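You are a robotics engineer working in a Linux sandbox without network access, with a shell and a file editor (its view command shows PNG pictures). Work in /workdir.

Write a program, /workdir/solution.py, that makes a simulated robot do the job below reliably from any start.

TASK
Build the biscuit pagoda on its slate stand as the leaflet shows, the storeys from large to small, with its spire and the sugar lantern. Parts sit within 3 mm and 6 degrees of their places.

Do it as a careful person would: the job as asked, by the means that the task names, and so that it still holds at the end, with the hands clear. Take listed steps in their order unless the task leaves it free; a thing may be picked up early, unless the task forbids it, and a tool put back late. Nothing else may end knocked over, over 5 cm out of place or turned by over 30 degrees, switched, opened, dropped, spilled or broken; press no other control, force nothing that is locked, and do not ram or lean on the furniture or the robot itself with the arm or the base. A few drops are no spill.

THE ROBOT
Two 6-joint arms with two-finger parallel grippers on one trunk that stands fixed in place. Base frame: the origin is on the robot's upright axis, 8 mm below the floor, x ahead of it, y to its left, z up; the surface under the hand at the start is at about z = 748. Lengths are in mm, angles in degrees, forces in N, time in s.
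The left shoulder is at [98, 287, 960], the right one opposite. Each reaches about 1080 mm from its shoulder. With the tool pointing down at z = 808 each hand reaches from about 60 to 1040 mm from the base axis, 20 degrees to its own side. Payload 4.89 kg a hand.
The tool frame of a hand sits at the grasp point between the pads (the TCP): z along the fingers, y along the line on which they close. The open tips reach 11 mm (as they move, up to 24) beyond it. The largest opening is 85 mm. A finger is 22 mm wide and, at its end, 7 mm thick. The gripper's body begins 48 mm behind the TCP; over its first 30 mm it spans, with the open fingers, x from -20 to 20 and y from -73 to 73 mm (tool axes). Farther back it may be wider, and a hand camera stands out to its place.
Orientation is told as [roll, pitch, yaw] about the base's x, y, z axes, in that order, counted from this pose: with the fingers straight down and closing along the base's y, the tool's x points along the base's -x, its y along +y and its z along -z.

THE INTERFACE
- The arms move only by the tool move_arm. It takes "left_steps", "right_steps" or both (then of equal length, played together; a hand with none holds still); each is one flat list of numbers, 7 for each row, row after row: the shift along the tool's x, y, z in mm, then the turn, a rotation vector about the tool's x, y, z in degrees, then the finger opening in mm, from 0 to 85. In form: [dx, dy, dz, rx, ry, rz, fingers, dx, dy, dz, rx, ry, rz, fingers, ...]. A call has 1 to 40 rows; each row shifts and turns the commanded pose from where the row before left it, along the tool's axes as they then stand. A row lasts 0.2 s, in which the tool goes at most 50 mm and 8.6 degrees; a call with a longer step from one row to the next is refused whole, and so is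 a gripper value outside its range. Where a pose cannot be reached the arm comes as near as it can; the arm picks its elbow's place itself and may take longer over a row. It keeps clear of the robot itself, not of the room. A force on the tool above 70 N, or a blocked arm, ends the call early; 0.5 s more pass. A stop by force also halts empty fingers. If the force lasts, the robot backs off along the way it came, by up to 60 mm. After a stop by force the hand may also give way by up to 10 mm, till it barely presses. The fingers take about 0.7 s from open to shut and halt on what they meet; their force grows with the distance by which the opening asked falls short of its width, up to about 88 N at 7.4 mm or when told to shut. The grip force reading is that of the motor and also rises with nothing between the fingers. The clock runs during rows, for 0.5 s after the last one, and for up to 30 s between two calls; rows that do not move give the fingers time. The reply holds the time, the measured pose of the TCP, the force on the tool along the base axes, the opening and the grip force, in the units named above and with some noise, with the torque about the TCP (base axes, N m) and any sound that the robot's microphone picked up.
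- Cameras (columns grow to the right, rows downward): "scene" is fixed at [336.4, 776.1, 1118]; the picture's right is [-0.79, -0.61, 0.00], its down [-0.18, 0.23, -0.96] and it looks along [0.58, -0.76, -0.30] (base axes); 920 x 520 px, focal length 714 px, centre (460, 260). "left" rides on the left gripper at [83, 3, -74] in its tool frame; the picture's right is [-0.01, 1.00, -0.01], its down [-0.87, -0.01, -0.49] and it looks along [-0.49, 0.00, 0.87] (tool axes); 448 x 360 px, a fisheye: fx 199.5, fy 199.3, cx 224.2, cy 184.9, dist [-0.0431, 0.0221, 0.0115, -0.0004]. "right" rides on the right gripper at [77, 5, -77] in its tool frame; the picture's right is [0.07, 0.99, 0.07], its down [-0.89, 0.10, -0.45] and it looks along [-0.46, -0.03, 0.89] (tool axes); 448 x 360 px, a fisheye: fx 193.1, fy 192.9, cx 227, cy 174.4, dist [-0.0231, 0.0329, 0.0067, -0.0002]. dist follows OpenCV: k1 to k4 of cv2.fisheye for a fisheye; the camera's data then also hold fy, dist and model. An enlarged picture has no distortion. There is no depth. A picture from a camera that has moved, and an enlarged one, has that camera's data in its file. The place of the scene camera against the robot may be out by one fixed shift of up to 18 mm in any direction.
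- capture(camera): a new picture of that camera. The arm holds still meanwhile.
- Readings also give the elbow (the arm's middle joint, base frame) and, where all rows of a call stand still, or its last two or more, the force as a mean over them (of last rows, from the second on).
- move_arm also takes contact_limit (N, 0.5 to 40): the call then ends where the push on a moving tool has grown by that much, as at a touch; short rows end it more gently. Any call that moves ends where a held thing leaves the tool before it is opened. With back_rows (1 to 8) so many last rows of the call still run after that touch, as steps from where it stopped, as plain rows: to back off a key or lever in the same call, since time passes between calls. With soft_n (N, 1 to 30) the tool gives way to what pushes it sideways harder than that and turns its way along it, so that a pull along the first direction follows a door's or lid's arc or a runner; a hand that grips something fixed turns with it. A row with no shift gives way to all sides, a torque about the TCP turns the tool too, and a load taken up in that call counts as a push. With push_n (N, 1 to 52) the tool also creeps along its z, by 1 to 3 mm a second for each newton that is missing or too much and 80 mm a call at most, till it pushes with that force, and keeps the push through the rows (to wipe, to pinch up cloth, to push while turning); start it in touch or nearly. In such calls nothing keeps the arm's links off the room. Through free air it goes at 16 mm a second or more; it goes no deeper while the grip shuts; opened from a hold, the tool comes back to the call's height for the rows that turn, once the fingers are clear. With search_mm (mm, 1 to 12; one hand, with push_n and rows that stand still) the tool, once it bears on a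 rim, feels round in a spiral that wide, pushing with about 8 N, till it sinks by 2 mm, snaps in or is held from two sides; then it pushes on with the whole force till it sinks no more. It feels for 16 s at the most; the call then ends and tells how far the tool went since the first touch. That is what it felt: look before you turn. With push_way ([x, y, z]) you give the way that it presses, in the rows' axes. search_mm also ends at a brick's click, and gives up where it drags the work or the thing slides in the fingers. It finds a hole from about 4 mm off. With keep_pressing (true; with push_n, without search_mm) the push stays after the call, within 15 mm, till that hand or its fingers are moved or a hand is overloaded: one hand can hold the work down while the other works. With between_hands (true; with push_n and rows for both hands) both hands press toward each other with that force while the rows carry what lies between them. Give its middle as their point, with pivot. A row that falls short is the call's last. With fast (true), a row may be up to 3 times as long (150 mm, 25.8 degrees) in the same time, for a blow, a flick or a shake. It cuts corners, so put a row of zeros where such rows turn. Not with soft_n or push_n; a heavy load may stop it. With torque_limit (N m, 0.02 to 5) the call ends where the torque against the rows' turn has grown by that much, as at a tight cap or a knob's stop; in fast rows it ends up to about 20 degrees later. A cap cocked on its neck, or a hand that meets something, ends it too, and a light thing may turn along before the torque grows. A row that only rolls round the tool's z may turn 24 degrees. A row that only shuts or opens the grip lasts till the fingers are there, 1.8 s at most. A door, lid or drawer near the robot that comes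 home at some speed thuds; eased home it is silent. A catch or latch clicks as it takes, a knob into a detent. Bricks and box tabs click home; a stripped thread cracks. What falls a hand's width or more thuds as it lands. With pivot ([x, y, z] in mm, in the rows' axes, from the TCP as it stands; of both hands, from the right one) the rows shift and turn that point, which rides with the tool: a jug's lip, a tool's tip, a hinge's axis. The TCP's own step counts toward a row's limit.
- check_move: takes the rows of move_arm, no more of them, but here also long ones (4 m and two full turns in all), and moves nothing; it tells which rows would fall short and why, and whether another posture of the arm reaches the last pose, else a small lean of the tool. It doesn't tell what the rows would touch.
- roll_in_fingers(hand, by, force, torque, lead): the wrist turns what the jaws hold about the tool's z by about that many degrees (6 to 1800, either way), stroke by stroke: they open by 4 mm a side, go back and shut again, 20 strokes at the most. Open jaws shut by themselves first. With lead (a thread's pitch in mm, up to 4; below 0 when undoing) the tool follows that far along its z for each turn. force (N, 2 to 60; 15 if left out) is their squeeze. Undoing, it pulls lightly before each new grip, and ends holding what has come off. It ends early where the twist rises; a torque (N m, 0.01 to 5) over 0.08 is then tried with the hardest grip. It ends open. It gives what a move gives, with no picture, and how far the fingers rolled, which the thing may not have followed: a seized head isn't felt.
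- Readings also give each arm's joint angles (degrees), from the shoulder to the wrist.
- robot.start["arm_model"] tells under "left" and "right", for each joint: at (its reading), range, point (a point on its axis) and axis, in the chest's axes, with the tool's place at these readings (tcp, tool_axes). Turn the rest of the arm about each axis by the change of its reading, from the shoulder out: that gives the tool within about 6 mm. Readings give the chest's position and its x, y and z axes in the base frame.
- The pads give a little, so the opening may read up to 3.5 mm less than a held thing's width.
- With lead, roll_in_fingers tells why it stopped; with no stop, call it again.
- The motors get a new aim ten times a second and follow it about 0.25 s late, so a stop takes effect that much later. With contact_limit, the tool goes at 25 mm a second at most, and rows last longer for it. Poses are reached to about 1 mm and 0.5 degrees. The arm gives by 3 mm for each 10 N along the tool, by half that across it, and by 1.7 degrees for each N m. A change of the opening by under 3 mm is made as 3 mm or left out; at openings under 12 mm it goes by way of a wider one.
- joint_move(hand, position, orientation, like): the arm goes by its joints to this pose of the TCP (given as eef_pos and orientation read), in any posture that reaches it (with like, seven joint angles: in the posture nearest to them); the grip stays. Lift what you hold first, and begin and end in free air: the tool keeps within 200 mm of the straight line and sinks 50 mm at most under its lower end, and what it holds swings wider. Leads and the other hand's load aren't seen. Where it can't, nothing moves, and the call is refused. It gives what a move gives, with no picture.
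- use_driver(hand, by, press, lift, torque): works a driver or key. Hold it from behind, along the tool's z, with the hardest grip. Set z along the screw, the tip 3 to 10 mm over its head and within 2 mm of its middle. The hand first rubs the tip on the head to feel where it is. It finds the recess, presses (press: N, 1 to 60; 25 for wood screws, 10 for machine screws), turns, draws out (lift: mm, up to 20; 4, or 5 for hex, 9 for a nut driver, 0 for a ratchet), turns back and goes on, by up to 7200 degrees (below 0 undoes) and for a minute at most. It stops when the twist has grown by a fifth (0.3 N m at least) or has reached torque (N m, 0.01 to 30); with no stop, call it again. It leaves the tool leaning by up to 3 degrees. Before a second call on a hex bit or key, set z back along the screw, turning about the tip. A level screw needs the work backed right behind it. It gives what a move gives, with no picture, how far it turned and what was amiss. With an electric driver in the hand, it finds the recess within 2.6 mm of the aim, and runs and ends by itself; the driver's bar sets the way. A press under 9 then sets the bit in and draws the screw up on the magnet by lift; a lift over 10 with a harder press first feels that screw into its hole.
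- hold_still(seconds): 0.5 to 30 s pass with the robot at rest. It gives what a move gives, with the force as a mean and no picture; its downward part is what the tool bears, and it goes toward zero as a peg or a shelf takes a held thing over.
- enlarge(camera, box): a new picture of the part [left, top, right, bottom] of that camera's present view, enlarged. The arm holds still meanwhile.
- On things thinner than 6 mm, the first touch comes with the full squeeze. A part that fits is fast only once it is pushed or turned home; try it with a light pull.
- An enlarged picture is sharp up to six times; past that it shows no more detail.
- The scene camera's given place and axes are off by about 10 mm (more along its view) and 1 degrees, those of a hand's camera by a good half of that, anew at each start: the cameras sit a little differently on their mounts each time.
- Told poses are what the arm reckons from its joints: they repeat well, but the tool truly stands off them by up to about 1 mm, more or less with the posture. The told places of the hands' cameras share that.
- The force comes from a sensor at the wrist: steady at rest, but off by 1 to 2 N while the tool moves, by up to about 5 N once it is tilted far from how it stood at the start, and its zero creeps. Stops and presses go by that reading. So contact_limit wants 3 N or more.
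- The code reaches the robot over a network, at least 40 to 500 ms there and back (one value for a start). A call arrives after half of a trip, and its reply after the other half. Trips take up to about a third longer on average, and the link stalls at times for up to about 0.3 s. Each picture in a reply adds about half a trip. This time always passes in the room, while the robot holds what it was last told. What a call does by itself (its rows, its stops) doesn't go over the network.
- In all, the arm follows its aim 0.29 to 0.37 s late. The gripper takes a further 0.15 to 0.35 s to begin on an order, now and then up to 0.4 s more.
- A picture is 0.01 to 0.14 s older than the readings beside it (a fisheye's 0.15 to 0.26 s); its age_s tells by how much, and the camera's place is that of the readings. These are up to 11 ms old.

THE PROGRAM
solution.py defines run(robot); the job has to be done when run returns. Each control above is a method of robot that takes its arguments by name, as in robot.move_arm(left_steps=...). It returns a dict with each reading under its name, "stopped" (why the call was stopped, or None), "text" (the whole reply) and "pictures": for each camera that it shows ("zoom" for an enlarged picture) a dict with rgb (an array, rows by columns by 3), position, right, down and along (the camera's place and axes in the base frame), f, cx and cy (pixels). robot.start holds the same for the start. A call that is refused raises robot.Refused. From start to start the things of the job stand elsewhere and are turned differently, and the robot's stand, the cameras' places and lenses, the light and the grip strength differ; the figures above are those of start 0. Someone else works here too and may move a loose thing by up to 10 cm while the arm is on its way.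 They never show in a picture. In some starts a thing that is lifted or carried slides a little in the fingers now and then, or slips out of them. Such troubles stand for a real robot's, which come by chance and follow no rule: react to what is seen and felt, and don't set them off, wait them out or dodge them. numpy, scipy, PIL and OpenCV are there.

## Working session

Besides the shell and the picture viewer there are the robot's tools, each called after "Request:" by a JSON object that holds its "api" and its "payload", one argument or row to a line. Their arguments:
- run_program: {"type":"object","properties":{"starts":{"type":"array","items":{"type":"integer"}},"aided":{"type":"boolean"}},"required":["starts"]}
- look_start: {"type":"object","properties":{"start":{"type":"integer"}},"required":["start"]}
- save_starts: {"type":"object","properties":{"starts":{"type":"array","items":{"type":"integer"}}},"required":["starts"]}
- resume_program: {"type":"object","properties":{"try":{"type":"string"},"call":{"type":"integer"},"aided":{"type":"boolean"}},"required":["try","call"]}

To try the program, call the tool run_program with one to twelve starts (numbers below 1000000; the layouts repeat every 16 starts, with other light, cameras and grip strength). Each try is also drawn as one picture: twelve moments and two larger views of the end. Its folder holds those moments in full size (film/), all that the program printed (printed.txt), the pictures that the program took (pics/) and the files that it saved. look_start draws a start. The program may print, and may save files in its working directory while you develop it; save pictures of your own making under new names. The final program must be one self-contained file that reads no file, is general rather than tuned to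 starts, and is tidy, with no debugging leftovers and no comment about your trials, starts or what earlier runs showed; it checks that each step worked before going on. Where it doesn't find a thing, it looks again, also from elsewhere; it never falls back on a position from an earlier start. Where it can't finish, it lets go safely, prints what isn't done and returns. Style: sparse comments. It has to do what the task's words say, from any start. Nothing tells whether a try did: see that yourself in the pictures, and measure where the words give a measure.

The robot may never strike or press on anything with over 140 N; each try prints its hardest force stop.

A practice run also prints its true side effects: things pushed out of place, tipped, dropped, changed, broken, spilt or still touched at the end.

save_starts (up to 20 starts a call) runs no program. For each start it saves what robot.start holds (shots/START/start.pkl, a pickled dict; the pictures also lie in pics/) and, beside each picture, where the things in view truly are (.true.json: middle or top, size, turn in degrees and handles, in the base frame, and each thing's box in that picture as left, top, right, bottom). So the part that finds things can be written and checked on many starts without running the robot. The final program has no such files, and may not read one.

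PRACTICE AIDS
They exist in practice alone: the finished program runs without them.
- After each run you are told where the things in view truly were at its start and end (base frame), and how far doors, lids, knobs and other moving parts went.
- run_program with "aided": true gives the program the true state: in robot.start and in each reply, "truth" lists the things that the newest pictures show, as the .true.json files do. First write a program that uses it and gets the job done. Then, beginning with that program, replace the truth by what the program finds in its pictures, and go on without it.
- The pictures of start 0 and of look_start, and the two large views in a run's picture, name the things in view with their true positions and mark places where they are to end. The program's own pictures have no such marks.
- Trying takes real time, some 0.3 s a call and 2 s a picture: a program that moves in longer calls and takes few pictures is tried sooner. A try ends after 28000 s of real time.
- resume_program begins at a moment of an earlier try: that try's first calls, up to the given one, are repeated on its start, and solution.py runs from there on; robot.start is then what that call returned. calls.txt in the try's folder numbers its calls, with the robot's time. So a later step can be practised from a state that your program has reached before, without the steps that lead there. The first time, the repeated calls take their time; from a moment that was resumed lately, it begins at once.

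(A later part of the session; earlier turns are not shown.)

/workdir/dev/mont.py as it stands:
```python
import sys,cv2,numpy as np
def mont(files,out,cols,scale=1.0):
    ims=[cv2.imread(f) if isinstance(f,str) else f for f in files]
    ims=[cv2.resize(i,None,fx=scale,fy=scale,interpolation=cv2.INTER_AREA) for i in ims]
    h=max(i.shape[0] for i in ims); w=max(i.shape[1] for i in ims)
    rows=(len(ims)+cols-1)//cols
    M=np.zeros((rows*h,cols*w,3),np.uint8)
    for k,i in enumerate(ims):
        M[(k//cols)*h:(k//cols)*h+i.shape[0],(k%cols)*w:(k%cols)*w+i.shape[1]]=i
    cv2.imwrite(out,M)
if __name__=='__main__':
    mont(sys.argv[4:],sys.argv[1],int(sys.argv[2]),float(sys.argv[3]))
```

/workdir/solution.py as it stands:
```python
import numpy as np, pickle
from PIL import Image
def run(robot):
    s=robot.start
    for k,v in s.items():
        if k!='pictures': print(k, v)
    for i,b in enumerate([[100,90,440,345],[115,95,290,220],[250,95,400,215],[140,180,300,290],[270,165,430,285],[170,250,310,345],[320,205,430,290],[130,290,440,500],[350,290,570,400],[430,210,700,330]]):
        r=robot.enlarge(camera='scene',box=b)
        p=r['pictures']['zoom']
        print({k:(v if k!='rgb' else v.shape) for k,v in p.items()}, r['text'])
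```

View /workdir/pics/m1.png

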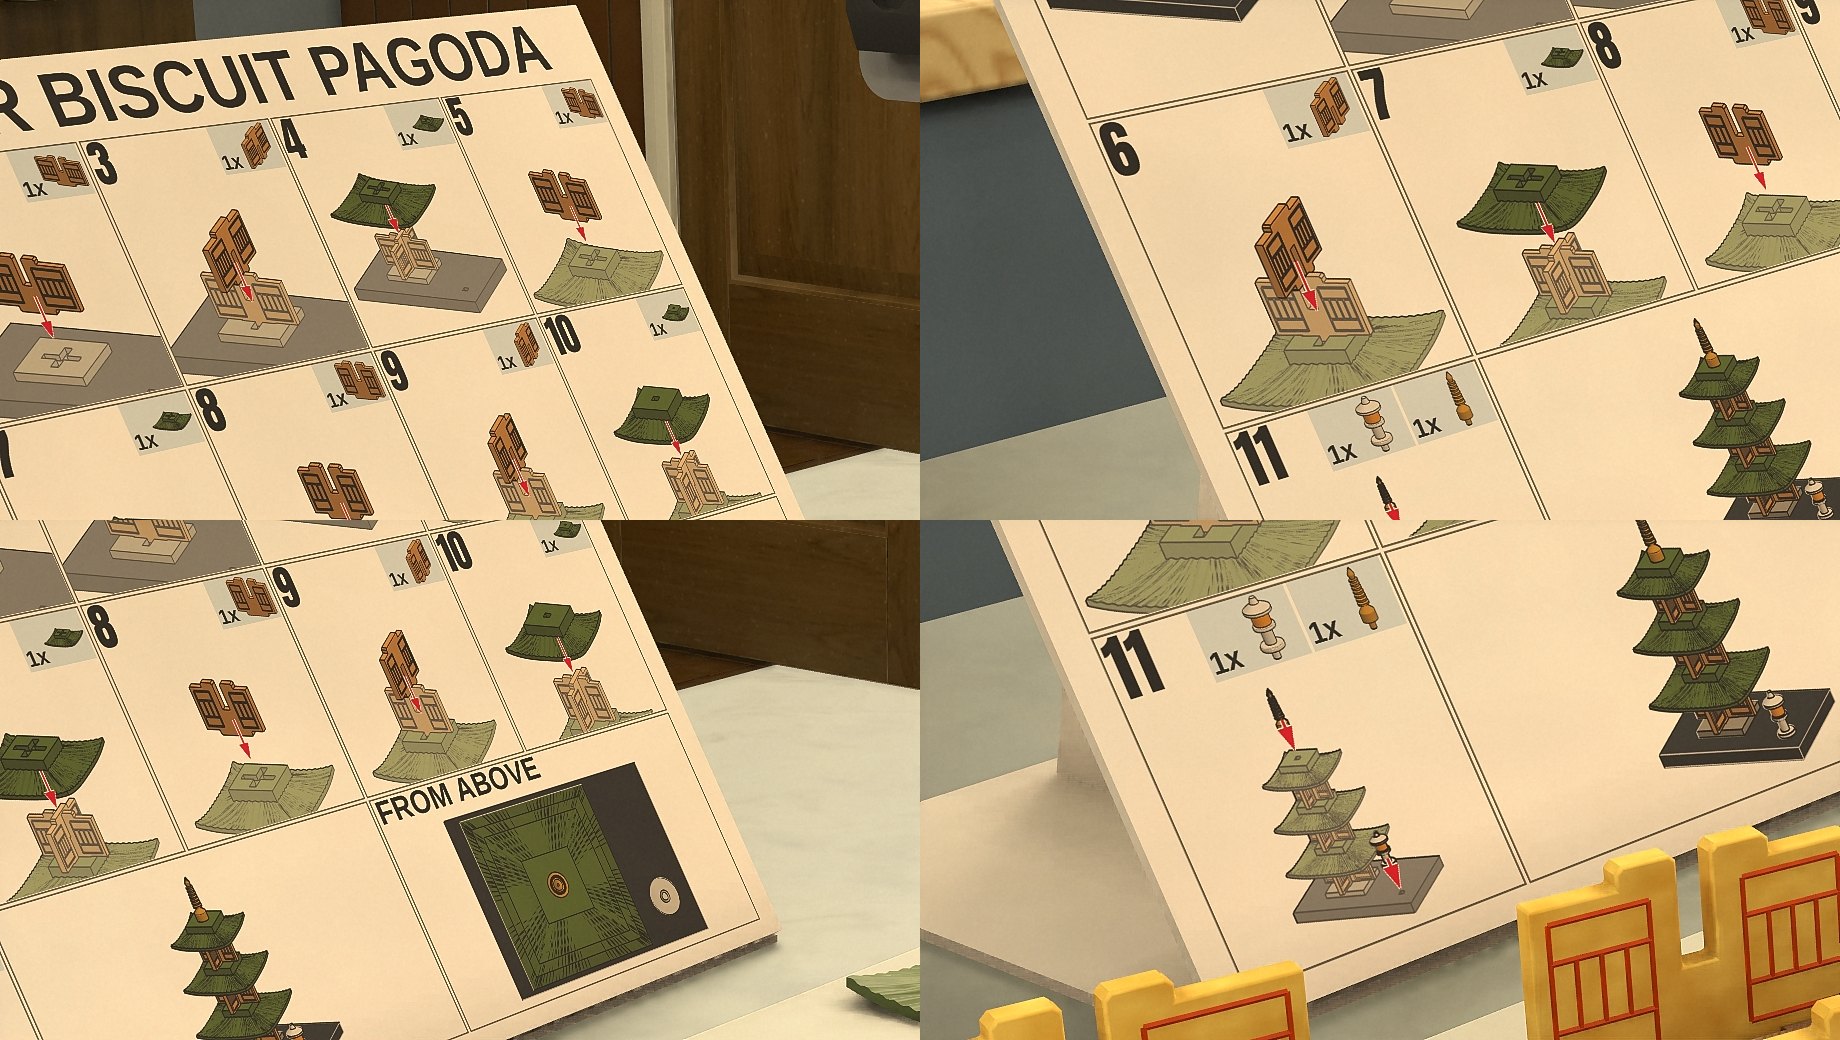

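```bash
cd /workdir; mkdir -p src; cat > src/a_geom.py <<'E'
"""Builds the biscuit pagoda: finds the parts with the cameras, plans grasps, and sets each part in by sight and touch."""
import itertools

import cv2
import numpy as np
from scipy import ndimage
from scipy.spatial.transform import Rotation

X, Y, Z = np.eye(3)
DOWN = np.diag([-1.0, 1.0, -1.0])


# ---------------------------------------------------------------- geometry

def norm(v):
    return float(np.linalg.norm(v))


def unit(v):
    v = np.asarray(v, float)
    return v / np.maximum(np.linalg.norm(v, axis=-1, keepdims=True), 1e-12)


def cross(a, b):
    return np.array([a[1] * b[2] - a[2] * b[1], a[2] * b[0] - a[0] * b[2], a[0] * b[1] - a[1] * b[0]])


def rot(degrees):
    return cv2.Rodrigues(np.radians(np.asarray(degrees, float)))[0]


def rotvec(R):
    return Rotation.from_matrix(R[:3, :3]).as_rotvec(degrees=True)


def pose(p=(0, 0, 0), R=None):
    T = np.eye(4)
    T[:3, 3] = p
    if R is not None:
        T[:3, :3] = R
    return T


def turn(degrees):
    return pose(R=rot(degrees))


def inv(T):
    return pose(-T[:3, :3].T @ T[:3, 3], T[:3, :3].T)


def apply(T, points):
    return np.asarray(points, float) @ T[:3, :3].T + T[:3, 3]


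def shifted(T, d):
    return pose(d) @ T


def angle(a, b):
    return float(np.degrees(np.arctan2(norm(cross(a, b)), np.dot(a, b))))


def angle_about(axis, a, b):
    return float(np.degrees(np.arctan2(cross(a, b) @ axis, a @ b - (a @ axis) * (b @ axis))))


def wrap(a, period=360.0):
    return (a + period / 2) % period - period / 2


def heading(degrees):
    return np.array([np.cos(np.radians(degrees)), np.sin(np.radians(degrees)), 0.0])


def bearing(v):
    return float(np.degrees(np.arctan2(v[1], v[0])))


def axes(z, y):
    z = unit(z)
    x = unit(cross(y, z))
    return np.column_stack([x, cross(z, x), z])


def gap(A, B):
    return norm(A[:3, 3] - B[:3, 3]), norm(rotvec(A[:3, :3].T @ B[:3, :3]))


E
cat > dev/kin0.py <<'E'
class Kinematics:
    """Closed-form kinematics of one arm in the posture family that it starts in."""

    def __init__(self, model, chest):
        keep = [0, 1, 3, 4, 5, 6]
        self.at = np.array(model['at'])[keep]
        self.range = np.array(model['range'])[keep]
        point = apply(chest, np.array(model['point'])[keep])
        axis = unit(np.array(model['axis'])[keep] @ chest[:3, :3].T)
        tcp = apply(chest, model['tcp'])
        tool = chest[:3, :3] @ np.array(model['tool_axes']).T
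        self.base = np.array([point[0][0], point[0][1], point[1][2]])
        side = axis[1]
        flat = point - np.outer(point @ side, side)
        self.upper, self.fore = norm(flat[2] - flat[1]), norm(flat[3] - flat[2])
        self.hand = (tcp - point[4]) @ tool[:, 2]
        wrist = tcp - self.hand * tool[:, 2]
        self.link = abs((wrist - point[4]) @ axis[4])
        self.offset = (wrist - self.base) @ side
        self.fore_offset = (point[3] - self.base) @ side
        self.roll_sign = np.sign(axis[5] @ tool[:, 2])
        self.roll_zero = 0.0
        self.roll_zero = self.at[5] - self.roll(pose(tcp, tool))

    def frame(self, p, z):
        wrist = p - self.hand * z
        d = wrist - self.base
        out = heading(bearing(d) - np.degrees(np.arcsin(np.clip(self.offset / max(np.hypot(d[0], d[1]), 1), -1, 1))))
        side = np.array([-out[1], out[0], 0.0])
        return wrist, out, side, unit(cross(z, side))

    def roll(self, T):
        link = self.frame(T[:3, 3], T[:3, 2])[3]
        return wrap(self.roll_zero + self.roll_sign * angle_about(T[:3, 2], -link, T[:3, 0]))

    def with_roll(self, p, z, roll):
        link = self.frame(p, z)[3]
        x = rot(z * self.roll_sign * (roll - self.roll_zero)) @ -link
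        return pose(p, np.column_stack([x, cross(z, x), z]))

    def spare(self, T):
        """Reach left over at this pose in mm; negative where it is out of reach or near a singularity."""
        wrist, out, side, link = self.frame(T[:3, 3], T[:3, 2])
        d = wrist - self.link * link - self.base
        if abs(T[:3, 2] @ side) > 0.94 or d @ out < 200 or abs(self.roll(T)) > self.range[5][1] - 4:
            return -100.0
        return self.upper + self.fore - float(np.hypot(d @ out, d[2]))

    def path(self, A, B, step=30.0, swing=6.5):
        za, zb = A[:3, 2], B[:3, 2]
        ra, rb = self.roll(A), self.roll(B)
        bend = unit(cross(za, zb)) * angle(za, zb)
        n = max(1, int(np.ceil(norm(B[:3, 3] - A[:3, 3]) / step)))
        while True:
            way = [self.with_roll(A[:3, 3] + t * (B[:3, 3] - A[:3, 3]), rot(bend * t) @ za, ra + t * (rb - ra))
                   for t in np.arange(1, n + 1) / n]
            worst = max(gap(a, b)[1] for a, b in zip([A] + way, way))
            if worst <= swing or n > 200:
                return way
            n = max(n + 1, int(n * worst / swing))


E
cat > dev/ex_base.py <<'E'
import pickle
class Ex:
    def __init__(s, robot):
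        s.r=robot; s.last=robot.start
        st=robot.start
        chest=pose(st['chest position'],np.array(st['chest axes']).T)
        s.kin={h:Kinematics(st['arm_model'][h],chest) for h in('left','right')}
        s.cmd={h:s.T(h) for h in s.kin}
        s.w={h:85. for h in s.kin}
        s.mount={}
        s.cam=st['pictures']
        for h in s.kin:
            p=st['pictures'][h]
            s.mount[h]=inv(s.T(h))@pose(p['position'],np.column_stack([p['right'],p['down'],p['along']]))
        s.shots=[]
    def T(s,h):
        return pose(s.last[h+'_eef_pos'],Rotation.from_euler('xyz',s.last[h+'_orientation'],degrees=True).as_matrix()@DOWN)
    def rows(s,h,way,**kw):
        rows=[]
        for T in way:
            D=inv(s.cmd[h])@T
            rows.append([*D[:3,3],*rotvec(D),s.w[h]]); s.cmd[h]=T
        for i in range(0,len(rows),40):
            s.last=s.r.move_arm(**{h+'_steps':[float(x) for r in rows[i:i+40] for x in r]},**kw)
        E=s.T(h)
        print(h,'t',s.last['clock'],'err',np.round(E[:3,3]-s.cmd[h][:3,3],1),np.round(rotvec(E@inv(s.cmd[h])),2),'q',s.last[h+'_joint angles'],'roll %.1f spare %.0f'%(s.kin[h].roll(E),s.kin[h].spare(s.cmd[h])),'F',s.last[h+'_ft_force'],s.last[h+'_width'],s.last[h+'_finger_force'],s.last['stopped'],list(s.last['pictures']))
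    def go(s,h,T,step=30,**kw):
        s.rows(h,s.kin[h].path(s.cmd[h],T,step),**kw)
    def grip(s,h,w):
        s.w[h]=w; s.rows(h,[s.cmd[h]]*2)
    def viewpose(s,h,target,az,el,dist,spin=0):
        d=-(heading(az)*np.cos(np.radians(el))+Z*np.sin(np.radians(el)))
        side=np.array([np.sin(np.radians(az)),-np.cos(np.radians(az)),0])
        R=axes(d,side)@rot(Z*spin)@rot(Y*15)
        return pose(np.array(target)-d*dist-R@s.mount[h][:3,3],R)
    def zoom(s,h,target,radius,tag):
        c=s.cam[h]
        if h=='scene':
            C=pose(c['position'],np.column_stack([c['right'],c['down'],c['along']]))
            q=apply(inv(C),target); u=c['cx']+c['f']*q[0]/q[2]; v=c['cy']+c['f']*q[1]/q[2]
        else:
            q=apply(inv(s.T(h)@s.mount[h]),target)
            r=np.hypot(q[0],q[1]); th=np.arctan2(r,q[2]); k=c['dist']
            td=th*(1+k[0]*th**2+k[1]*th**4+k[2]*th**6+k[3]*th**8)
            u=c['cx']+c['f']*td*q[0]/r; v=c['cy']+c['fy']*td*q[1]/r
        H,W=c['rgb'].shape[:2]
        hh=c['f']*radius/norm(q); ww=hh*W/H
        box=[int(max(0,u-ww)),int(max(0,v-hh)),int(min(W,u+ww)),int(min(H,v+hh))]
        r=s.r.enlarge(camera=h,box=box); p=r['pictures']['zoom']
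        print(len(s.shots),tag,box,p['rgb'].shape,p['f'],p['cx'],p['cy'],p['along'],(s.T(h)@s.mount[h])[:3,2].round(4) if h!='scene' else '',[k for k in r])
        s.shots.append(dict(tag=tag,cam=h,pic=p,T={k:s.T(k) for k in s.kin},w={k:s.last[k+'_width'] for k in s.kin}))
    def cap(s,h,tag):
        r=s.r.capture(camera=h); p=r['pictures'][h]
        print(len(s.shots),tag)
        s.shots.append(dict(tag=tag,cam=h,pic=p,T={k:s.T(k) for k in s.kin},w={k:s.last[k+'_width'] for k in s.kin}))
    def save(s):
        pickle.dump(dict(shots=s.shots,start=s.r.start),open('shots.pkl','wb'))
E
cat > dev/ex1.py <<'E'
def run(robot):
    e=Ex(robot)
    tr=robot.start['truth']
    get=lambda n,t=None:[x for x in tr if x['name'].startswith(n) and (t is None or x['tilt']==t)][0]
    try:
        st=get('slate'); c=np.array(st['centre'])-33*heading(st['yaw']); c[2]=st['foot_top_z'][1]
        home={h:e.cmd[h] for h in e.kin}
        h='left'
        e.go(h,e.viewpose(h,st['centre'],160,85,280)); e.cap(h,'stand'); e.zoom(h,st['centre'],110,'stand')
        for az,el,d,sp in [(160,89,190,0),(160,60,200,0),(90,60,220,0),(230,60,200,0),(160,85,190,120),(160,85,190,-120)]:
            e.go(h,e.viewpose(h,c,az,el,d,sp)); e.zoom(h,c,50,'plinth'); e.zoom(h,st['centre'],100,'stand')
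        for n,t in [('large wall',180),('small wall',0)]:
            b=get(n,t); c=np.array(b['centre'])
            for az,el,d,sp in [(166,45,210,0),(120,50,210,0),(215,50,210,0),(166,89,200,0)]:
                e.go(h,e.viewpose(h,c,az,el,d,sp)); e.zoom(h,c,42,n)
        e.go(h,home[h])
        h='right'
        for n in ['middle choc','small choc']:
            b=get(n); c=np.array(b['centre'])
            for az,el,d,sp in [(180,45,240,0),(130,50,230,0),(240,50,240,0),(180,85,220,0)]:
                e.go(h,e.viewpose(h,c,az,el,d,sp)); e.zoom(h,c,70,n)
            e.zoom(h,c+[0,0,12],35,n)
        for n in ['gilded','sugar']:
            b=get(n); c=np.array(b['centre'])
            e.zoom('scene',c,55,n)
            for az,el,d,sp in [(180,40,230,0),(100,45,230,0),(180,85,230,0)]:
                e.go(h,e.viewpose(h,c,az,el,d,sp)); e.zoom(h,c,42,n)
        e.cap(h,'x')
        e.go(h,home[h])
    finally:
        e.save()
E
cat src/a_geom.py dev/kin0.py dev/ex_base.py dev/ex1.py > solution.py
```

```text
(no output)
```

Request:
{"api": "run_program", "payload": {
  "starts": [0],
  "aided": true
}}

```text
start 0: the program ran to its end; ended at 117 s after 72 calls; force stops 0; side effects: none; picture: runs/004_start0/film.png
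truly, at the start (base frame, mm): slate pagoda stand middle [799.0, 161.0, 771.0], turned -105.0 degrees; large wall biscuit middle [745.0, 346.0, 793.0], turned 76.0 degrees; large chocolate roof middle [908.0, -77.0, 772.0], turned 176.0 degrees; large wall biscuit middle [950.0, 421.0, 793.0], turned 76.0 degrees; middle wall biscuit middle [863.0, 443.0, 793.0], turned 76.0 degrees; small wall biscuit middle [775.0, 465.0, 793.0], turned 76.0 degrees; middle chocolate roof middle [888.0, -216.0, 772.0], turned 169.0 degrees; small wall biscuit middle [833.0, 324.0, 793.0], turned 76.0 degrees; small chocolate roof middle [732.0, -56.0, 772.0], turned 36.0 degrees; middle wall biscuit middle [920.0, 302.0, 793.0], turned 76.0 degrees; gilded chocolate spire middle [652.0, -166.0, 785.0], turned 119.0 degrees; sugar lantern middle [821.0, -284.0, 791.0], turned -80.0 degrees; ornament holder middle [756.0, -200.0, 767.0], turned -90.0 degrees; biscuit holder middle [848.0, 383.0, 766.0], turned -104.0 degrees
truly, at the end (base frame, mm): slate pagoda stand middle [799.0, 161.0, 771.0], turned -105.0 degrees; large wall biscuit middle [745.0, 346.0, 793.0], turned 76.0 degrees; large chocolate roof middle [908.0, -77.0, 772.0], turned 176.0 degrees; large wall biscuit middle [950.0, 421.0, 793.0], turned 76.0 degrees; middle wall biscuit middle [863.0, 443.0, 793.0], turned 76.0 degrees; small wall biscuit middle [775.0, 465.0, 793.0], turned 76.0 degrees; middle chocolate roof middle [888.0, -216.0, 772.0], turned 169.0 degrees; small wall biscuit middle [833.0, 324.0, 793.0], turned 76.0 degrees; small chocolate roof middle [732.0, -56.0, 772.0], turned 36.0 degrees; middle wall biscuit middle [920.0, 302.0, 793.0], turned 76.0 degrees; gilded chocolate spire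 middle [652.0, -166.0, 785.0], turned 119.0 degrees; sugar lantern middle [821.0, -284.0, 791.0], turned -80.0 degrees; ornament holder middle [756.0, -200.0, 767.0], turned -90.0 degrees; biscuit holder middle [848.0, 383.0, 766.0], turned -104.0 degrees
-62.3 -20.1] [ 4.83 -4.18  8.9 ] q [2.2, 15.5, 0.0, 138.6, 193.2, 82.2, -2.5] roll -2.5 spare 450 F [-1.0, -0.9, 0.4] 85.1 0.0 None []
33 gilded [225, 117, 309, 184] (448, 448, 3) 932.2 10.1 352.4 [ 0.9072  0.1467 -0.3943] [ 0.9071  0.1456 -0.3948] ['stopped', 'text', '4.83 times; it has an f, cx and cy of its own', 'truth', 'pictures']
right t 99.2 err [-25.3 -55.  -11. ] [ 5.03 -4.    8.77] q [22.4, 24.4, 0.0, 101.1, 128.7, 116.4, 94.2] roll 94.2 spare 198 F [-1.4, 0.5, 0.3] 85.1 0.1 None []
34 gilded [209, 78, 309, 159] (448, 448, 3) 742.6 76.1 472.3 [ 0.2776 -0.752  -0.5979] [ 0.2777 -0.7529 -0.5966] ['stopped', 'text', '3.85 times; it has an f, cx and cy of its own', 'truth', 'pictures']
right t 103.0 err [-16.8 -46.  -11.6] [ 4.83 -4.22  8.89] q [4.7, 28.5, 0.0, 87.1, 109.8, 86.0, -4.8] roll -4.8 spare 169 F [-0.4, 0.6, 0.1] 85.1 0.2 None []
35 gilded [224, 114, 313, 186] (448, 448, 3) 872.4 13.9 348.4 [ 0.3602  0.101  -0.9274] [ 0.3606  0.1003 -0.9273] ['stopped', 'text', '4.52 times; it has an f, cx and cy of its own', 'truth', 'pictures']
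36 sugar [562, 213, 677, 278] (520, 920, 3) 5714.8 -816.0 376.0 [ 0.5837 -0.7561 -0.2959]  ['stopped', 'text', '8.00 times; it has an f, cx and cy of its own', 'truth', 'pictures']
right t 105.8 err [  0.8 -35.1 -16.8] [ 4.91 -4.17  9.06] q [-8.3, 28.5, 0.0, 112.6, 178.5, 75.5, -11.0] roll -11.0 spare 337 F [-0.4, -1.0, 0.7] 85.1 0.1 None []
37 sugar [203, 102, 294, 175] (448, 448, 3) 871.3 114.7 402.5 [ 0.9066  0.148  -0.3953] [ 0.9067  0.1487 -0.3947] ['stopped', 'text', '4.51 times; it has an f, cx and cy of its own', 'truth', 'pictures']
right t 109.6 err [-10.5 -28.4  -7.5] [ 4.8  -4.32  9.02] q [10.3, 38.8, 0.0, 77.5, 125.8, 115.3, 80.5] roll 80.5 spare 116 F [-1.4, 0.3, 0.2] 85.1 0.0 None []
38 sugar [188, 91, 283, 167] (448, 448, 3) 828.7 181.8 437.6 [ 0.2837 -0.7528 -0.594 ] [ 0.2843 -0.754  -0.5922] ['stopped', 'text', '4.29 times; it has an f, cx and cy of its own', 'truth', 'pictures']
right t 113.5 err [ -1.4 -19.5  -7.6] [ 5.02 -4.1   8.96] q [-2.7, 51.8, 0.0, 45.3, 90.6, 86.5, -12.3] roll -12.2 spare 37 F [-0.5, 0.2, 0.2] 85.1 0.0 None []
39 sugar [204, 95, 295, 168] (448, 448, 3) 861.6 109.5 436.2 [ 0.3576  0.1041 -0.9281] [ 0.3584  0.1037 -0.9278] ['stopped', 'text', '4.46 times; it has an f, cx and cy of its own', 'truth', 'pictures']
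40 x
right t 117.3 err [-36.  -78.7 -16.2] [ 4.84 -4.35  8.77] q [12.6, 2.2, 0.0, 108.4, 115.5, 85.8, 4.0] roll 4.0 spare 241 F [0.2, -0.3, -0.4] 85.1 0.0 None []
```

```bash
cd /workdir; grep -E "^(left|right)" runs/004_start0/printed.txt | cut -c1-170 | head -22; ls runs/004_start0 runs/004_start0/pics | tr '\n' ' ' | cut -c1-400
```

```text
left t 3.5 err [-0.3 -0.1  0.5] [ 0.09 -0.03 -0.12] q [10.8, 61.1, 0.0, 20.9, 72.2, 91.7, -9.2] roll -9.2 spare 13 F [0.1, -0.1, 1.1] 85.1 0.1 None []
left t 5.4 err [0.4 0.2 0.8] [-0.18  0.07 -0.05] q [8.9, 71.1, 0.0, 12.6, 70.0, 92.5, -10.9] roll -10.9 spare 5 F [0.5, 0.0, 1.1] 85.1 0.0 None []
left t 7.8 err [ 0.1  0.2 -0. ] [ 0.02 -0.22  0.13] q [6.2, 37.7, 0.0, 79.9, 132.5, 86.5, -13.3] roll -13.3 spare 190 F [-0.1, 0.1, -0.6] 85.1 0.0 None []
left t 11.3 err [ 0.2  0.7 -0.2] [-0.    0.1   0.17] q [1.4, 40.6, 0.0, 68.2, 109.1, 75.0, -88.3] roll -88.3 spare 140 F [0.4, 0.8, -0.7] 85.1 0.1 None []
left t 17.0 err [ 0.1 -0.2  0.4] [ 0.22 -0.05  0.03] q [11.4, 42.6, 0.0, 69.3, 119.2, 103.4, 60.5] roll 60.5 spare 145 F [-0.3, -0.4, 0.6] 85.1 0.0 None []
left t 24.3 err [-0.9  0.6 -0. ] [-0.15  0.08  0.11] q [14.0, 36.5, 0.0, 87.4, 137.8, 101.4, -126.8] roll -126.7 spare 225 F [0.0, -0.6, 0.0] 85.1 0.1 None []
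left t 33.2 err [-0.7  0.6 -0.7] [ 0.03  0.14 -0.07] q [-3.2, 37.7, 0.0, 83.1, 127.1, 73.2, 97.1] roll 97.0 spare 205 F [0.1, 1.1, -0.8] 85.1 0.0 None []
left t 38.3 err [-0.2  0.3 -0.7] [ 0.04 -0.21  0.15] q [-10.5, 20.1, 0.0, 115.1, 163.2, 78.1, -21.4] roll -21.4 spare 376 F [0.0, 0.1, -1.2] 85.1 0.0 None []
left t 41.0 err [-0.4  0.3 -0.6] [ 0.04  0.13 -0.04] q [-16.1, 24.5, 0.0, 98.9, 129.7, 65.9, -74.7] roll -74.7 spare 285 F [-0.4, 1.0, -1.1] 85.1 0.1 None []
left t 45.2 err [-0.1  0.2 -0.9] [-0.  0. -0.] q [1.8, 24.9, 0.0, 102.7, 148.1, 104.6, 34.1] roll 34.1 spare 305 F [-0.5, -1.0, 0.5] 85.1 0.0 None []
left t 48.2 err [-0.9  0.3 -0.2] [-0.19  0.05  0.05] q [-2.1, 47.6, 0.0, 55.1, 89.1, 93.7, -15.6] roll -15.6 spare 92 F [0.1, -0.3, 0.9] 85.1 0.1 None []
left t 50.7 err [-1.3 -0.  -0.1] [ 0.23 -0.16 -0.25] q [-22.0, 23.0, 0.0, 109.5, 157.7, 73.0, -32.4] roll -32.5 spare 343 F [0.2, -0.1, -1.2] 85.1 0.2 None []
left t 53.3 err [-1.   0.4 -0.1] [-0.    0.21  0.02] q [-25.3, 29.5, 0.0, 89.7, 121.2, 65.2, -84.8] roll -84.8 spare 237 F [0.0, 1.3, -1.2] 85.1 0.0 None []
left t 57.6 err [-0.7 -0.3 -0.1] [-0.03 -0.27 -0.18] q [-9.6, 26.6, 0.0, 100.8, 150.4, 100.3, 23.1] roll 23.1 spare 294 F [-0.1, -0.8, 0.3] 85.1 0.1 None []
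left t 60.8 err [-1.2  0.3 -0.8] [ 0.12  0.07 -0.02] q [-10.2, 51.5, 0.0, 48.2, 86.9, 95.8, -23.5] roll -23.6 spare 70 F [0.1, -0.1, 0.9] 85.1 0.1 None []
left t 64.2 err [-1.1 -0.6 -0.5] [-0.2 -0.1 -0.2] q [-16.1, 0.8, 0.0, 98.6, 99.5, 89.8, -16.2] roll -16.3 spare 283 F [0.4, -0.1, 0.3] 85.1 0.2 None []
right t 67.1 err [-0.5  0.5  0.5] [ 0.09 -0.   -0.05] q [5.7, 36.4, 0.0, 89.2, 155.5, 92.8, 5.0] roll 5.0 spare 234 F [-1.2, -0.7, 0.3] 85.1 0.3 None []
right t 70.0 err [-0.4  0.1  0.5] [ 0.19 -0.07  0.08] q [13.6, 47.9, 0.0, 62.2, 121.9, 112.1, 61.2] roll 61.2 spare 117 F [-1.4, -0.2, 0.3] 85.1 0.1 None []
right t 74.6 err [-0.2 -0.1  0. ] [-0.01 -0.41  0.03] q [-5.1, 42.4, 0.0, 71.0, 124.9, 67.4, -63.0] roll -62.9 spare 150 F [0.4, -0.2, 0.0] 85.1 0.0 None []
right t 77.8 err [-11.2  -7.4   2.8] [ 4.93 -4.21  8.87] q [2.7, 75.0, 0.0, 2.3, 71.4, 86.1, -6.8] roll -6.8 spare -32 F [-0.1, 0.2, 0.2] 85.1 0.1 None []
right t 81.5 err [-34.  -51.1  -4.5] [ 4.97 -4.35  8.89] q [16.5, 22.9, 0.0, 117.4, 175.2, 90.5, 8.7] roll 8.7 spare 303 F [-0.7, -0.5, 0.0] 85.1 0.0 None []
right t 84.2 err [-39.7 -46.9  -0. ] [ 4.99 -4.18  8.85] q [26.0, 29.9, 0.0, 95.2, 140.8, 110.0, 65.8] roll 65.8 spare 165 F [-1.1, -0.5, 0.1] 85.1 0.1 None []
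runs/004_start0: calls.txt film film.png pics printed.txt shots.pkl solution.py  runs/004_start0/pics: 000_left.json 000_left.png 000_right.json 000_right.png 000_scene.json 000_scene.png 002_left.json 002_left.png 003_zoom.json 003_zoom.png 006_zoom.json 006_zoom.png 007_zoom.json 007_zoom.png 009_zoom.json 009_zoom.png 010_zoom.json 010_zoom.png 013_zoom.json 013_zoom.png 014_zoom.json 014_zoom.
```

```bash
cd /workdir; cat > dev/showshots.py <<'E'
import sys,pickle,cv2
sys.path.insert(0,'/workdir/dev')
from mont import mont
d=pickle.load(open(sys.argv[1],'rb'))['shots']
idx=eval(sys.argv[2]); ims=[]
for i in idx:
    im=d[i]['pic']['rgb'][:,:,::-1].copy()
    if im.shape[1]>900 and len(sys.argv)<5: im=im[36:484,236:684].copy()
    cv2.putText(im,str(i),(5,20),0,0.7,(0,0,255),2); ims.append(im)
mont(ims,'/workdir/pics/m1.png',int(sys.argv[3]))
E
python3 dev/showshots.py runs/004_start0/shots.pkl "[0,2,4,7,14,15,17,18,19,22,26,31,32,33,36,37]" 4; grep -E "^[0-9]" runs/004_start0/printed.txt | cut -c1-75 | head -16; cat runs/004_start0/pics/003_zoom.json
```

```text
0 stand
1 stand [125, 56, 320, 212] (448, 448, 3) 344.2 228.6 346.6 [ 0.314  -0.114
2 plinth [158, 81, 288, 186] (448, 448, 3) 588.7 228.4 401.6 [ 0.2503 -0.09
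3 stand [69, 40, 312, 235] (448, 448, 3) 231.4 307.8 328.8 [ 0.2507 -0.0936
4 plinth [160, 84, 285, 183] (448, 448, 3) 618.7 230.4 408.3 [ 0.6625 -0.23
5 stand [75, 38, 308, 225] (448, 448, 3) 244.2 307.0 343.4 [ 0.6617 -0.2378
6 plinth [167, 89, 279, 180] (448, 448, 3) 704.1 229.1 424.9 [ 4.000e-04 -7
7 stand [116, 72, 317, 233] (448, 448, 3) 346.8 245.1 303.7 [ 2.000e-04 -7.
8 plinth [161, 84, 285, 183] (448, 448, 3) 624.3 228.5 409.7 [ 0.4518  0.54
9 stand [82, 1, 334, 203] (448, 448, 3) 144.7 310.0 310.0 [ 0.4521  0.5416 
10 plinth [159, 81, 289, 186] (448, 448, 3) 588.7 224.6 401.4 [-0.1138 -0.1
11 stand [120, 62, 364, 258] (448, 448, 3) 258.4 179.1 280.0 [-0.1135 -0.19
12 plinth [156, 80, 287, 186] (448, 448, 3) 582.3 233.8 402.3 [ 0.0372  0.2
13 stand [114, 6, 358, 203] (448, 448, 3) 207.1 193.1 383.0 [ 0.0373  0.221
14 large wall [173, 94, 272, 174] (448, 448, 3) 811.2 231.9 452.6 [ 0.8391 
15 large wall [174, 95, 273, 175] (448, 448, 3) 812.1 227.0 447.8 [ 0.4063 
{"position": [775.8, 169.5, 1049.6], "right": [0.3547, 0.935, 0.0045], "down": [0.8807, -0.3357, 0.3342], "along": [0.314, -0.1145, -0.9425], "f": 344.2, "cx": 228.6, "cy": 346.6, "age_s": 0.223}
```

View /workdir/pics/m1.png

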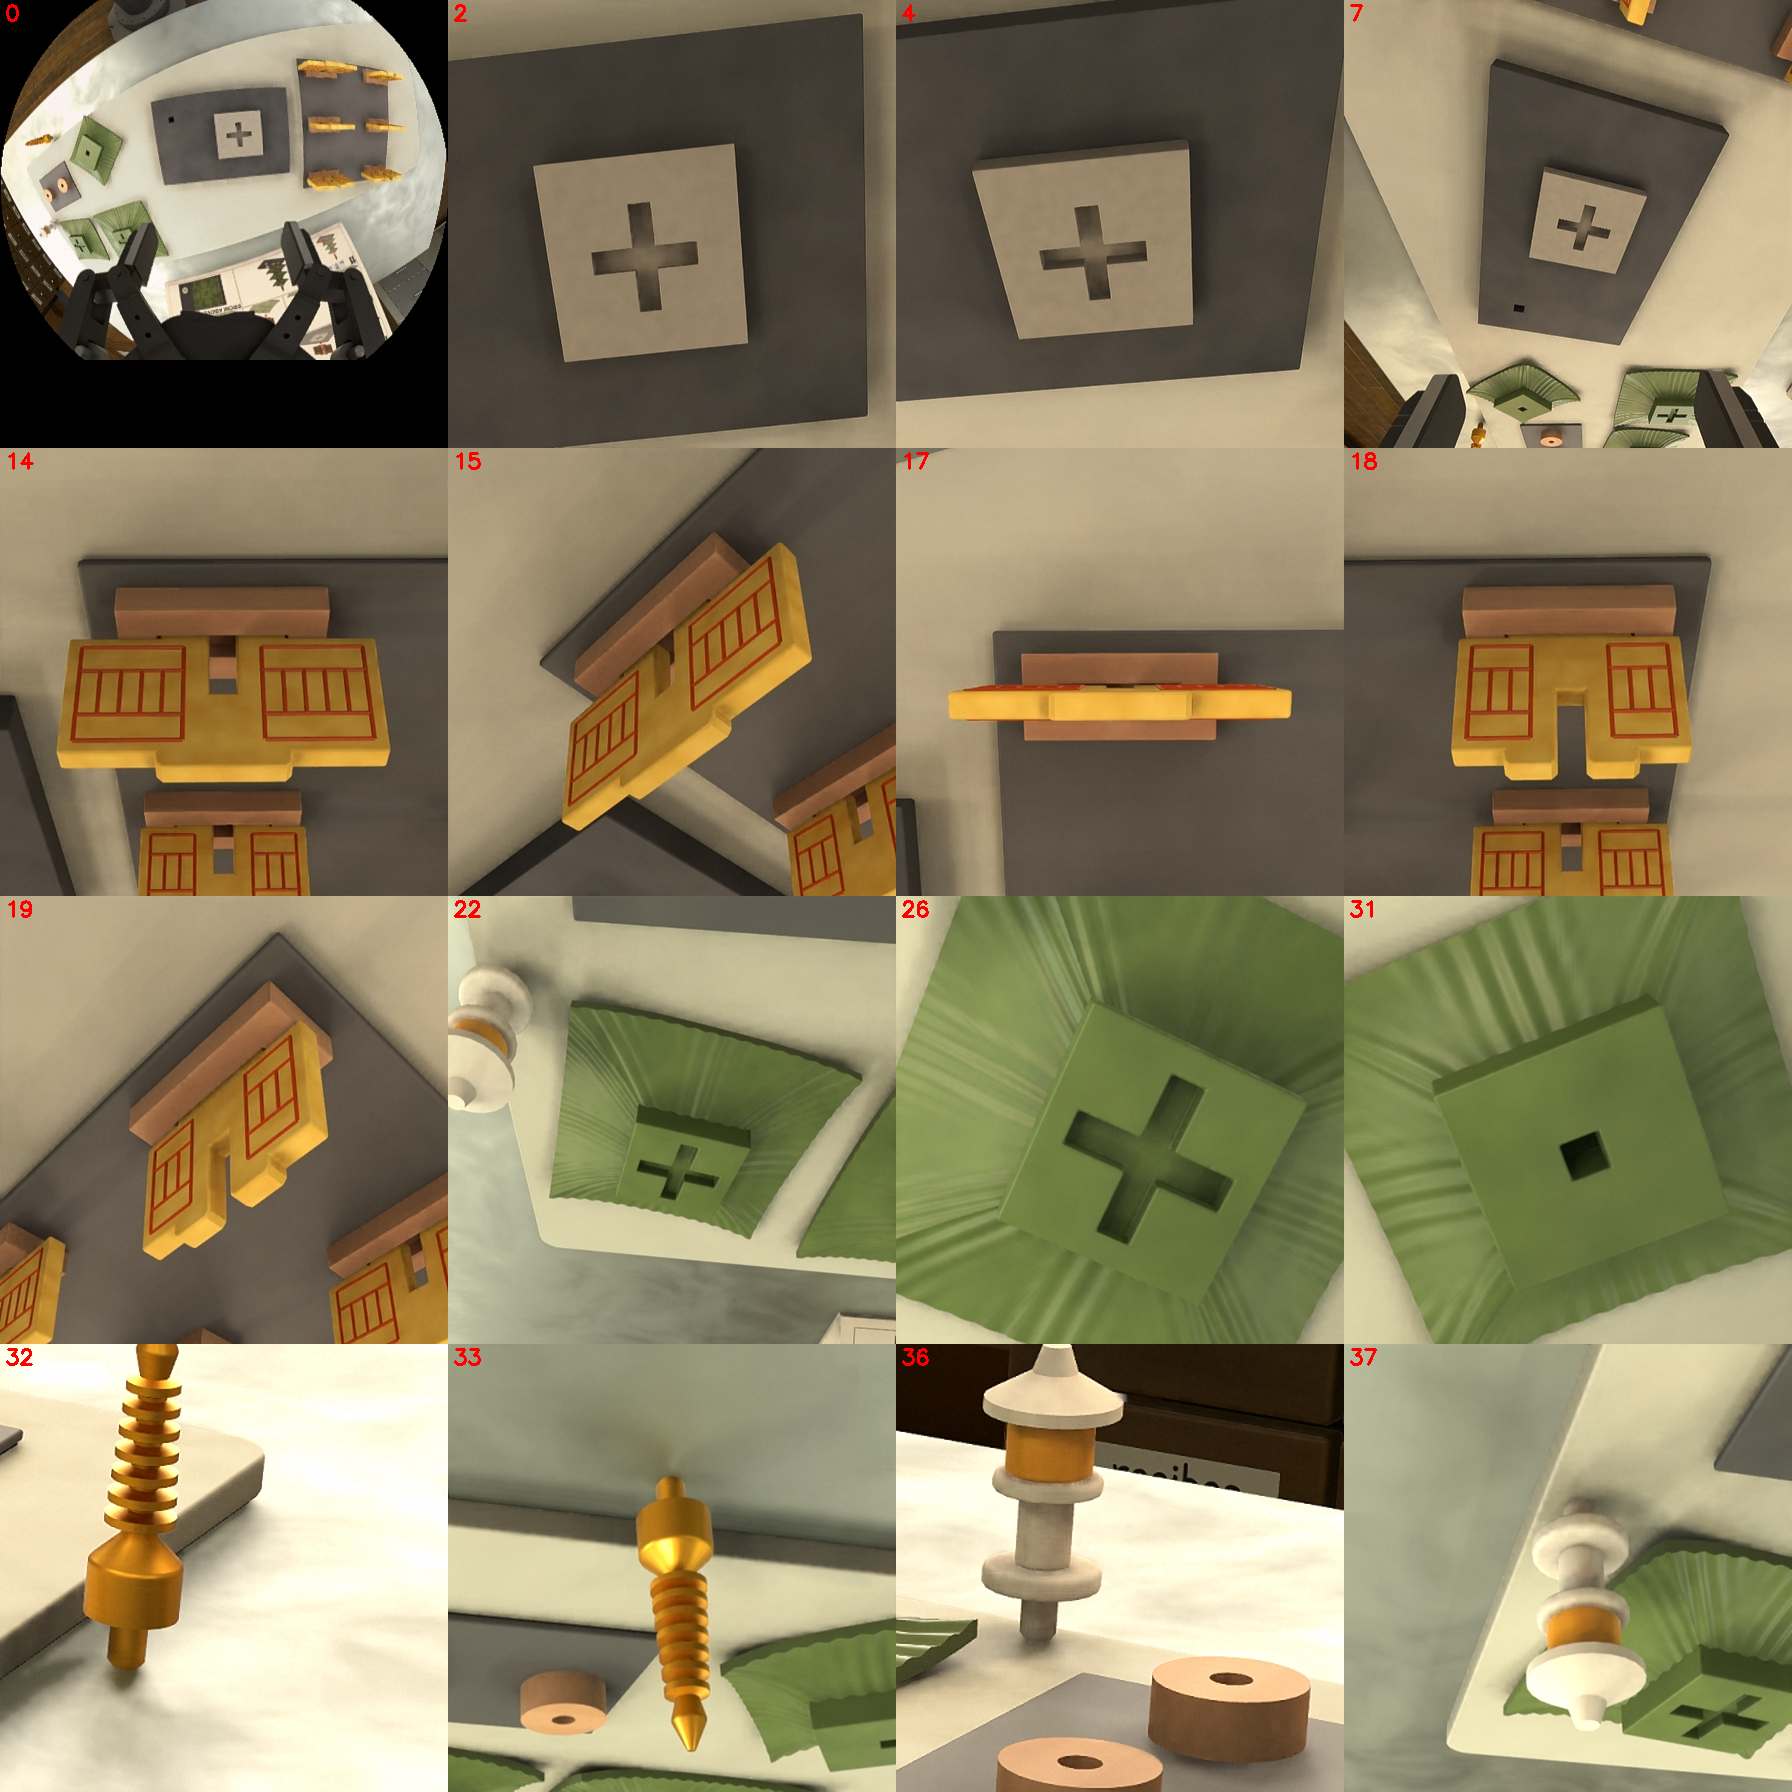

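```bash
cd /workdir; cat > dev/proto.py <<'E'
import sys,pickle
exec(open('/workdir/src/a_geom.py').read())
sys.path.insert(0,'/workdir/dev')
from mont import mont
from scipy.optimize import least_squares
np.set_printoptions(precision=2,suppress=True,linewidth=170)
def told(p):
    R=np.column_stack([p['right'],p['down'],p['along']]); u,_,v=np.linalg.svd(R)
    return pose(p['position'],u@v)
def d6(x): return pose(x[:3],rot(x[3:6]))
def proj(p,C,P):
    q=apply(inv(C),P)
    return np.stack([p['cx']+p['f']*q[...,0]/q[...,2]-0.5,p['cy']+p['f']*q[...,1]/q[...,2]-0.5],-1)
def search(img,uv,n,R):
    t=np.stack([-n[:,1],n[:,0]],1); s=np.arange(-R-1,R+1.01,0.5)
    prof=0
    for k in(-2,-1,0,1,2):
        xy=(uv[:,None]+s[None,:,None]*n[:,None]+k*t[:,None]).astype(np.float32)
        prof=prof+cv2.remap(img,xy[...,0],xy[...,1],cv2.INTER_LINEAR)/5
    g=np.linalg.norm(prof[:,2:]-prof[:,:-2],axis=2); s=s[1:-1]
    pk=(g[:,1:-1]>=g[:,:-2])&(g[:,1:-1]>g[:,2:])
    sc=np.where(pk,g[:,1:-1]*np.exp(-0.5*(s[1:-1]/(0.7*R))**2),0)
    j=sc.argmax(1)+1; i=np.arange(len(uv))
    a,b,c=g[i,j-1],g[i,j],g[i,j+1]
    d=s[j]+0.5*0.5*(a-c)/np.minimum(a-2*b+c,-1e-6)
    return d,np.where(sc.max(1)>0,b,0)
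def loop(pts,z,n):
    P=np.c_[np.array(pts,float),np.full(len(pts),z)]; Q=np.roll(P,-1,0)
    t=(np.arange(n)+1)/(n+1)
    return (P[:,None]+t[None,:,None]*(Q-P)[:,None]).reshape(-1,3),np.repeat(unit(Q-P),n,0)
def rect(x0,x1,y0,y1): return [(x0,y0),(x1,y0),(x1,y1),(x0,y1)]
def plus(a,b): return [(a,-b),(a,b),(b,b),(b,a),(-b,a),(-b,b),(-a,b),(-a,-b),(-b,-b),(-b,-a),(b,-a),(b,-b)]
def generic_fit(shots,fn,x,prior,radii,vis=None,thr=3):
    imgs=[cv2.GaussianBlur(s['pic']['rgb'].astype(np.float32),(0,0),0.7) for s in shots]
    for R in radii:
        M=[]
        for k,(s,(C,P,D)) in enumerate(zip(shots,fn(x))):
            uv=proj(s['pic'],C,P); t=unit(proj(s['pic'],C,P+0.1*D)-uv); n=np.stack([t[:,1],-t[:,0]],1)
            d,g=search(imgs[k],uv,n,R); H,W=imgs[k].shape[:2]
            ok=(g>thr)&(uv.min(1)>R)&(uv[:,0]<W-R)&(uv[:,1]<H-R)
            if vis: ok&=vis(x,k,C,P)
            M.append((ok,(uv+d[:,None]*n)[ok],n[ok]))
        def res(x):
            return np.concatenate([((proj(s['pic'],C,P[ok])-m)*n).sum(1) for s,(C,P,D),(ok,m,n) in zip(shots,fn(x),M)]+[prior(x)])
        r=least_squares(res,x,loss='cauchy',f_scale=max(0.3,R/6),max_nfev=15); x=r.x
        print(R,'median res',np.median(np.abs(r.fun)).round(3),end='; ')
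    print()
    return x
def overlay(shots,out,cols=4,up=1,vis=None):
    ims=[]
    for k,(s,(C,P,D)) in enumerate(zip(shots,out)):
        im=cv2.resize(s['pic']['rgb'][:,:,::-1],None,fx=up,fy=up,interpolation=cv2.INTER_CUBIC)
        if vis: P=P[vis(k,C,P)]
        for u in (proj(s['pic'],C,P)+0.5)*up-0.5:
            if np.abs(u).max()<5000: cv2.circle(im,(int(u[0]*16),int(u[1]*16)),12,(255,0,0),-1,cv2.LINE_AA,4)
        ims.append(im)
    mont(ims,'/workdir/pics/m1.png',cols)
E
cat > dev/fit_stand.py <<'E'
exec(open('/workdir/dev/proto.py').read())
S=pickle.load(open('runs/004_start0/shots.pkl','rb'))['shots']
shots=S[1:14]; grp=[0,1,1,2,2,3,3,4,4,5,5,6,6]
def model(q):
    a,b,h,x0,x1,y,dz,hx,hy,hw=q
    L=[loop(plus(a,b),0,4),loop(rect(-h,h,-h,h),0,14),loop(rect(x0,x1,-y,y),-dz,20),loop(rect(hx-hw,hx+hw,hy-hw,hy+hw),-dz,3)]
    return np.vstack([l[0] for l in L]),np.vstack([l[1] for l in L])
def fn(x):
    T=pose([807,193,782],rot(Z*-105))@d6(x[:6]); P,D=model(x[12:22])
    return [(shifted(told(s['pic']),x[22+6*g:25+6*g])@turn(x[25+6*g:28+6*g])@d6(x[6:12]),apply(T,P),D@T[:3,:3].T) for s,g in zip(shots,grp)]
x0=np.r_[np.zeros(12),[17,3.7,31.5,-67,133,66.5,7.5,106,-37,3.7],np.zeros(42)]
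w=np.r_[np.zeros(12),np.full(10,30),np.full(42,300)]
def vis(x,k,C,P):
    D=fn(x)[k][2]; n=np.cross(D,Z); ok=np.ones(len(P),bool)
    ok[104:184]=(((C[:3,3]-P)*n).sum(1)<0)[104:184]
    return ok
x=generic_fit(shots,fn,x0,lambda x:(x-x0)*w,[30,20,10],vis)
w[12:22]=0.01
x=generic_fit(shots,fn,x,lambda x:(x-x0)*w,[8,6,4,3,2],vis)
print(x[:6],x[6:12],x[12:22])
w[22:]=np.tile([.1,.1,.1,1,1,1],7)
x=generic_fit(shots,fn,x,lambda x:(x-x0)*w,[3,2],vis)
print(x[:6],x[6:12],x[12:22]); print(x[22:].reshape(-1,6))
pickle.dump(x,open('dev/x_stand.pkl','wb'))
overlay(shots[:8],fn(x))
E
python3 dev/fit_stand.py
```

```text
30 median res 0.98; 20 median res 0.307; 10 median res 0.261; 
8 median res 0.226; 6 median res 0.198; 4 median res 0.177; 3 median res 0.167; 2 median res 0.153; 
[ 8.88 -0.07  0.21 -0.14  0.08  0.67] [-0.81 -2.82 -9.86 -0.8   0.59 -0.34] [ 31.94   3.72  31.94 -75.14 121.98  65.72   7.93 106.63 -37.     3.07]
3 median res 0.131; 2 median res 0.104; 
[18.59  0.18  9.27 -0.12  0.03  0.95] [  -2.1    49.29 -229.97   -0.76    0.75   -0.57] [  66.55    7.76   66.55 -156.82  254.4   137.12   16.81  106.    -37.      3.7 ]
[[-16.24 -31.1   82.96  -0.09  -0.1   -0.04]
 [ -0.9   -0.97   0.15  -0.05   0.23   0.12]
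 [  0.3    0.78   9.12   0.09  -0.09  -0.  ]
 [  0.17  13.12  27.12  -0.12   0.06   0.06]
 [  0.48   0.15   9.66   0.13   0.09   0.  ]
 [  0.94   0.08  -1.41   0.07  -0.12  -0.05]
 [ -0.34  -0.53  -2.49  -0.03  -0.01  -0.09]]
```

```bash
cd /workdir; python3 - <<'E'
s=open('dev/proto.py').read()
old=s[s.index("        def res(x):"):s.index("    print()\n")]
new='''        def res(x):
            return np.concatenate([((proj(s['pic'],C,P[ok])-m)*n).sum(1) for s,(C,P,D),(ok,m,n) in zip(shots,fn(x),M)]+[prior(x)])
        r=res(x); J=np.stack([(res(x+1e-4*e)-r)/1e-4 for e in np.eye(len(x))],1); N=len(r)-len(prior(x)); dx=0*x
        for it in range(12):
            w=1/(1+((r+J@dx)/max(0.3,R/6))**2); w[N:]=1
            dx=-np.linalg.solve(J.T@(J*w[:,None])+1e-6*np.eye(len(x)),J.T@(w*r))
        x=x+dx
        print(R,'med',np.median(np.abs(res(x)[:N])).round(3),end='; ')
'''
open('dev/proto.py','w').write(s.replace(old,new))
E
sed -i 's/pose(\[807,193,782\]/pose([804.7,184.4,782]/; s/\[17,3.7,31.5,-67,133,66.5,7.5,106,-37,3.7\]/[17,3.7,31.9,-76,122,66,7.9,95,-36,3.7]/; s/\[30,20,10\]/[25,15,10]/' dev/fit_stand.py; python3 dev/fit_stand.py
```

```text
25 med 0.521; 15 med 0.329; 10 med 0.334; 
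8 med 0.255; 6 med 0.252; 4 med 0.235; 3 med 0.215; 2 med 0.196; 
[-0.09 -0.03 -0.03 -0.03  0.08 -0.02] [ -0.96  -2.64 -10.45  -0.73   0.44   0.34] [ 17.46   3.72  32.05 -75.61 122.53  66.     8.16  94.38 -32.86   4.22]
3 med 0.184; 2 med 0.132; 
[ 0.63  0.02  2.85 -0.15  0.02  1.16] [ -1.79   3.73 -32.6   -0.72   0.85  -0.75] [ 19.11   4.09  35.01 -82.52 133.81  72.13   8.84 103.08 -35.99   4.61]
[[-1.64 -1.65  5.53 -0.11 -0.13 -0.05]
 [-1.31 -0.36 -1.14 -0.02  0.21  0.13]
 [ 1.41  0.61 -0.76  0.11 -0.1  -0.02]
 [-0.09  1.14  0.58 -0.14  0.11  0.11]
 [ 1.05  1.16 -0.45  0.1   0.15  0.04]
 [ 1.44 -0.07 -1.58  0.03 -0.18 -0.06]
 [-0.85 -0.82 -2.19  0.02 -0.06 -0.16]]
```

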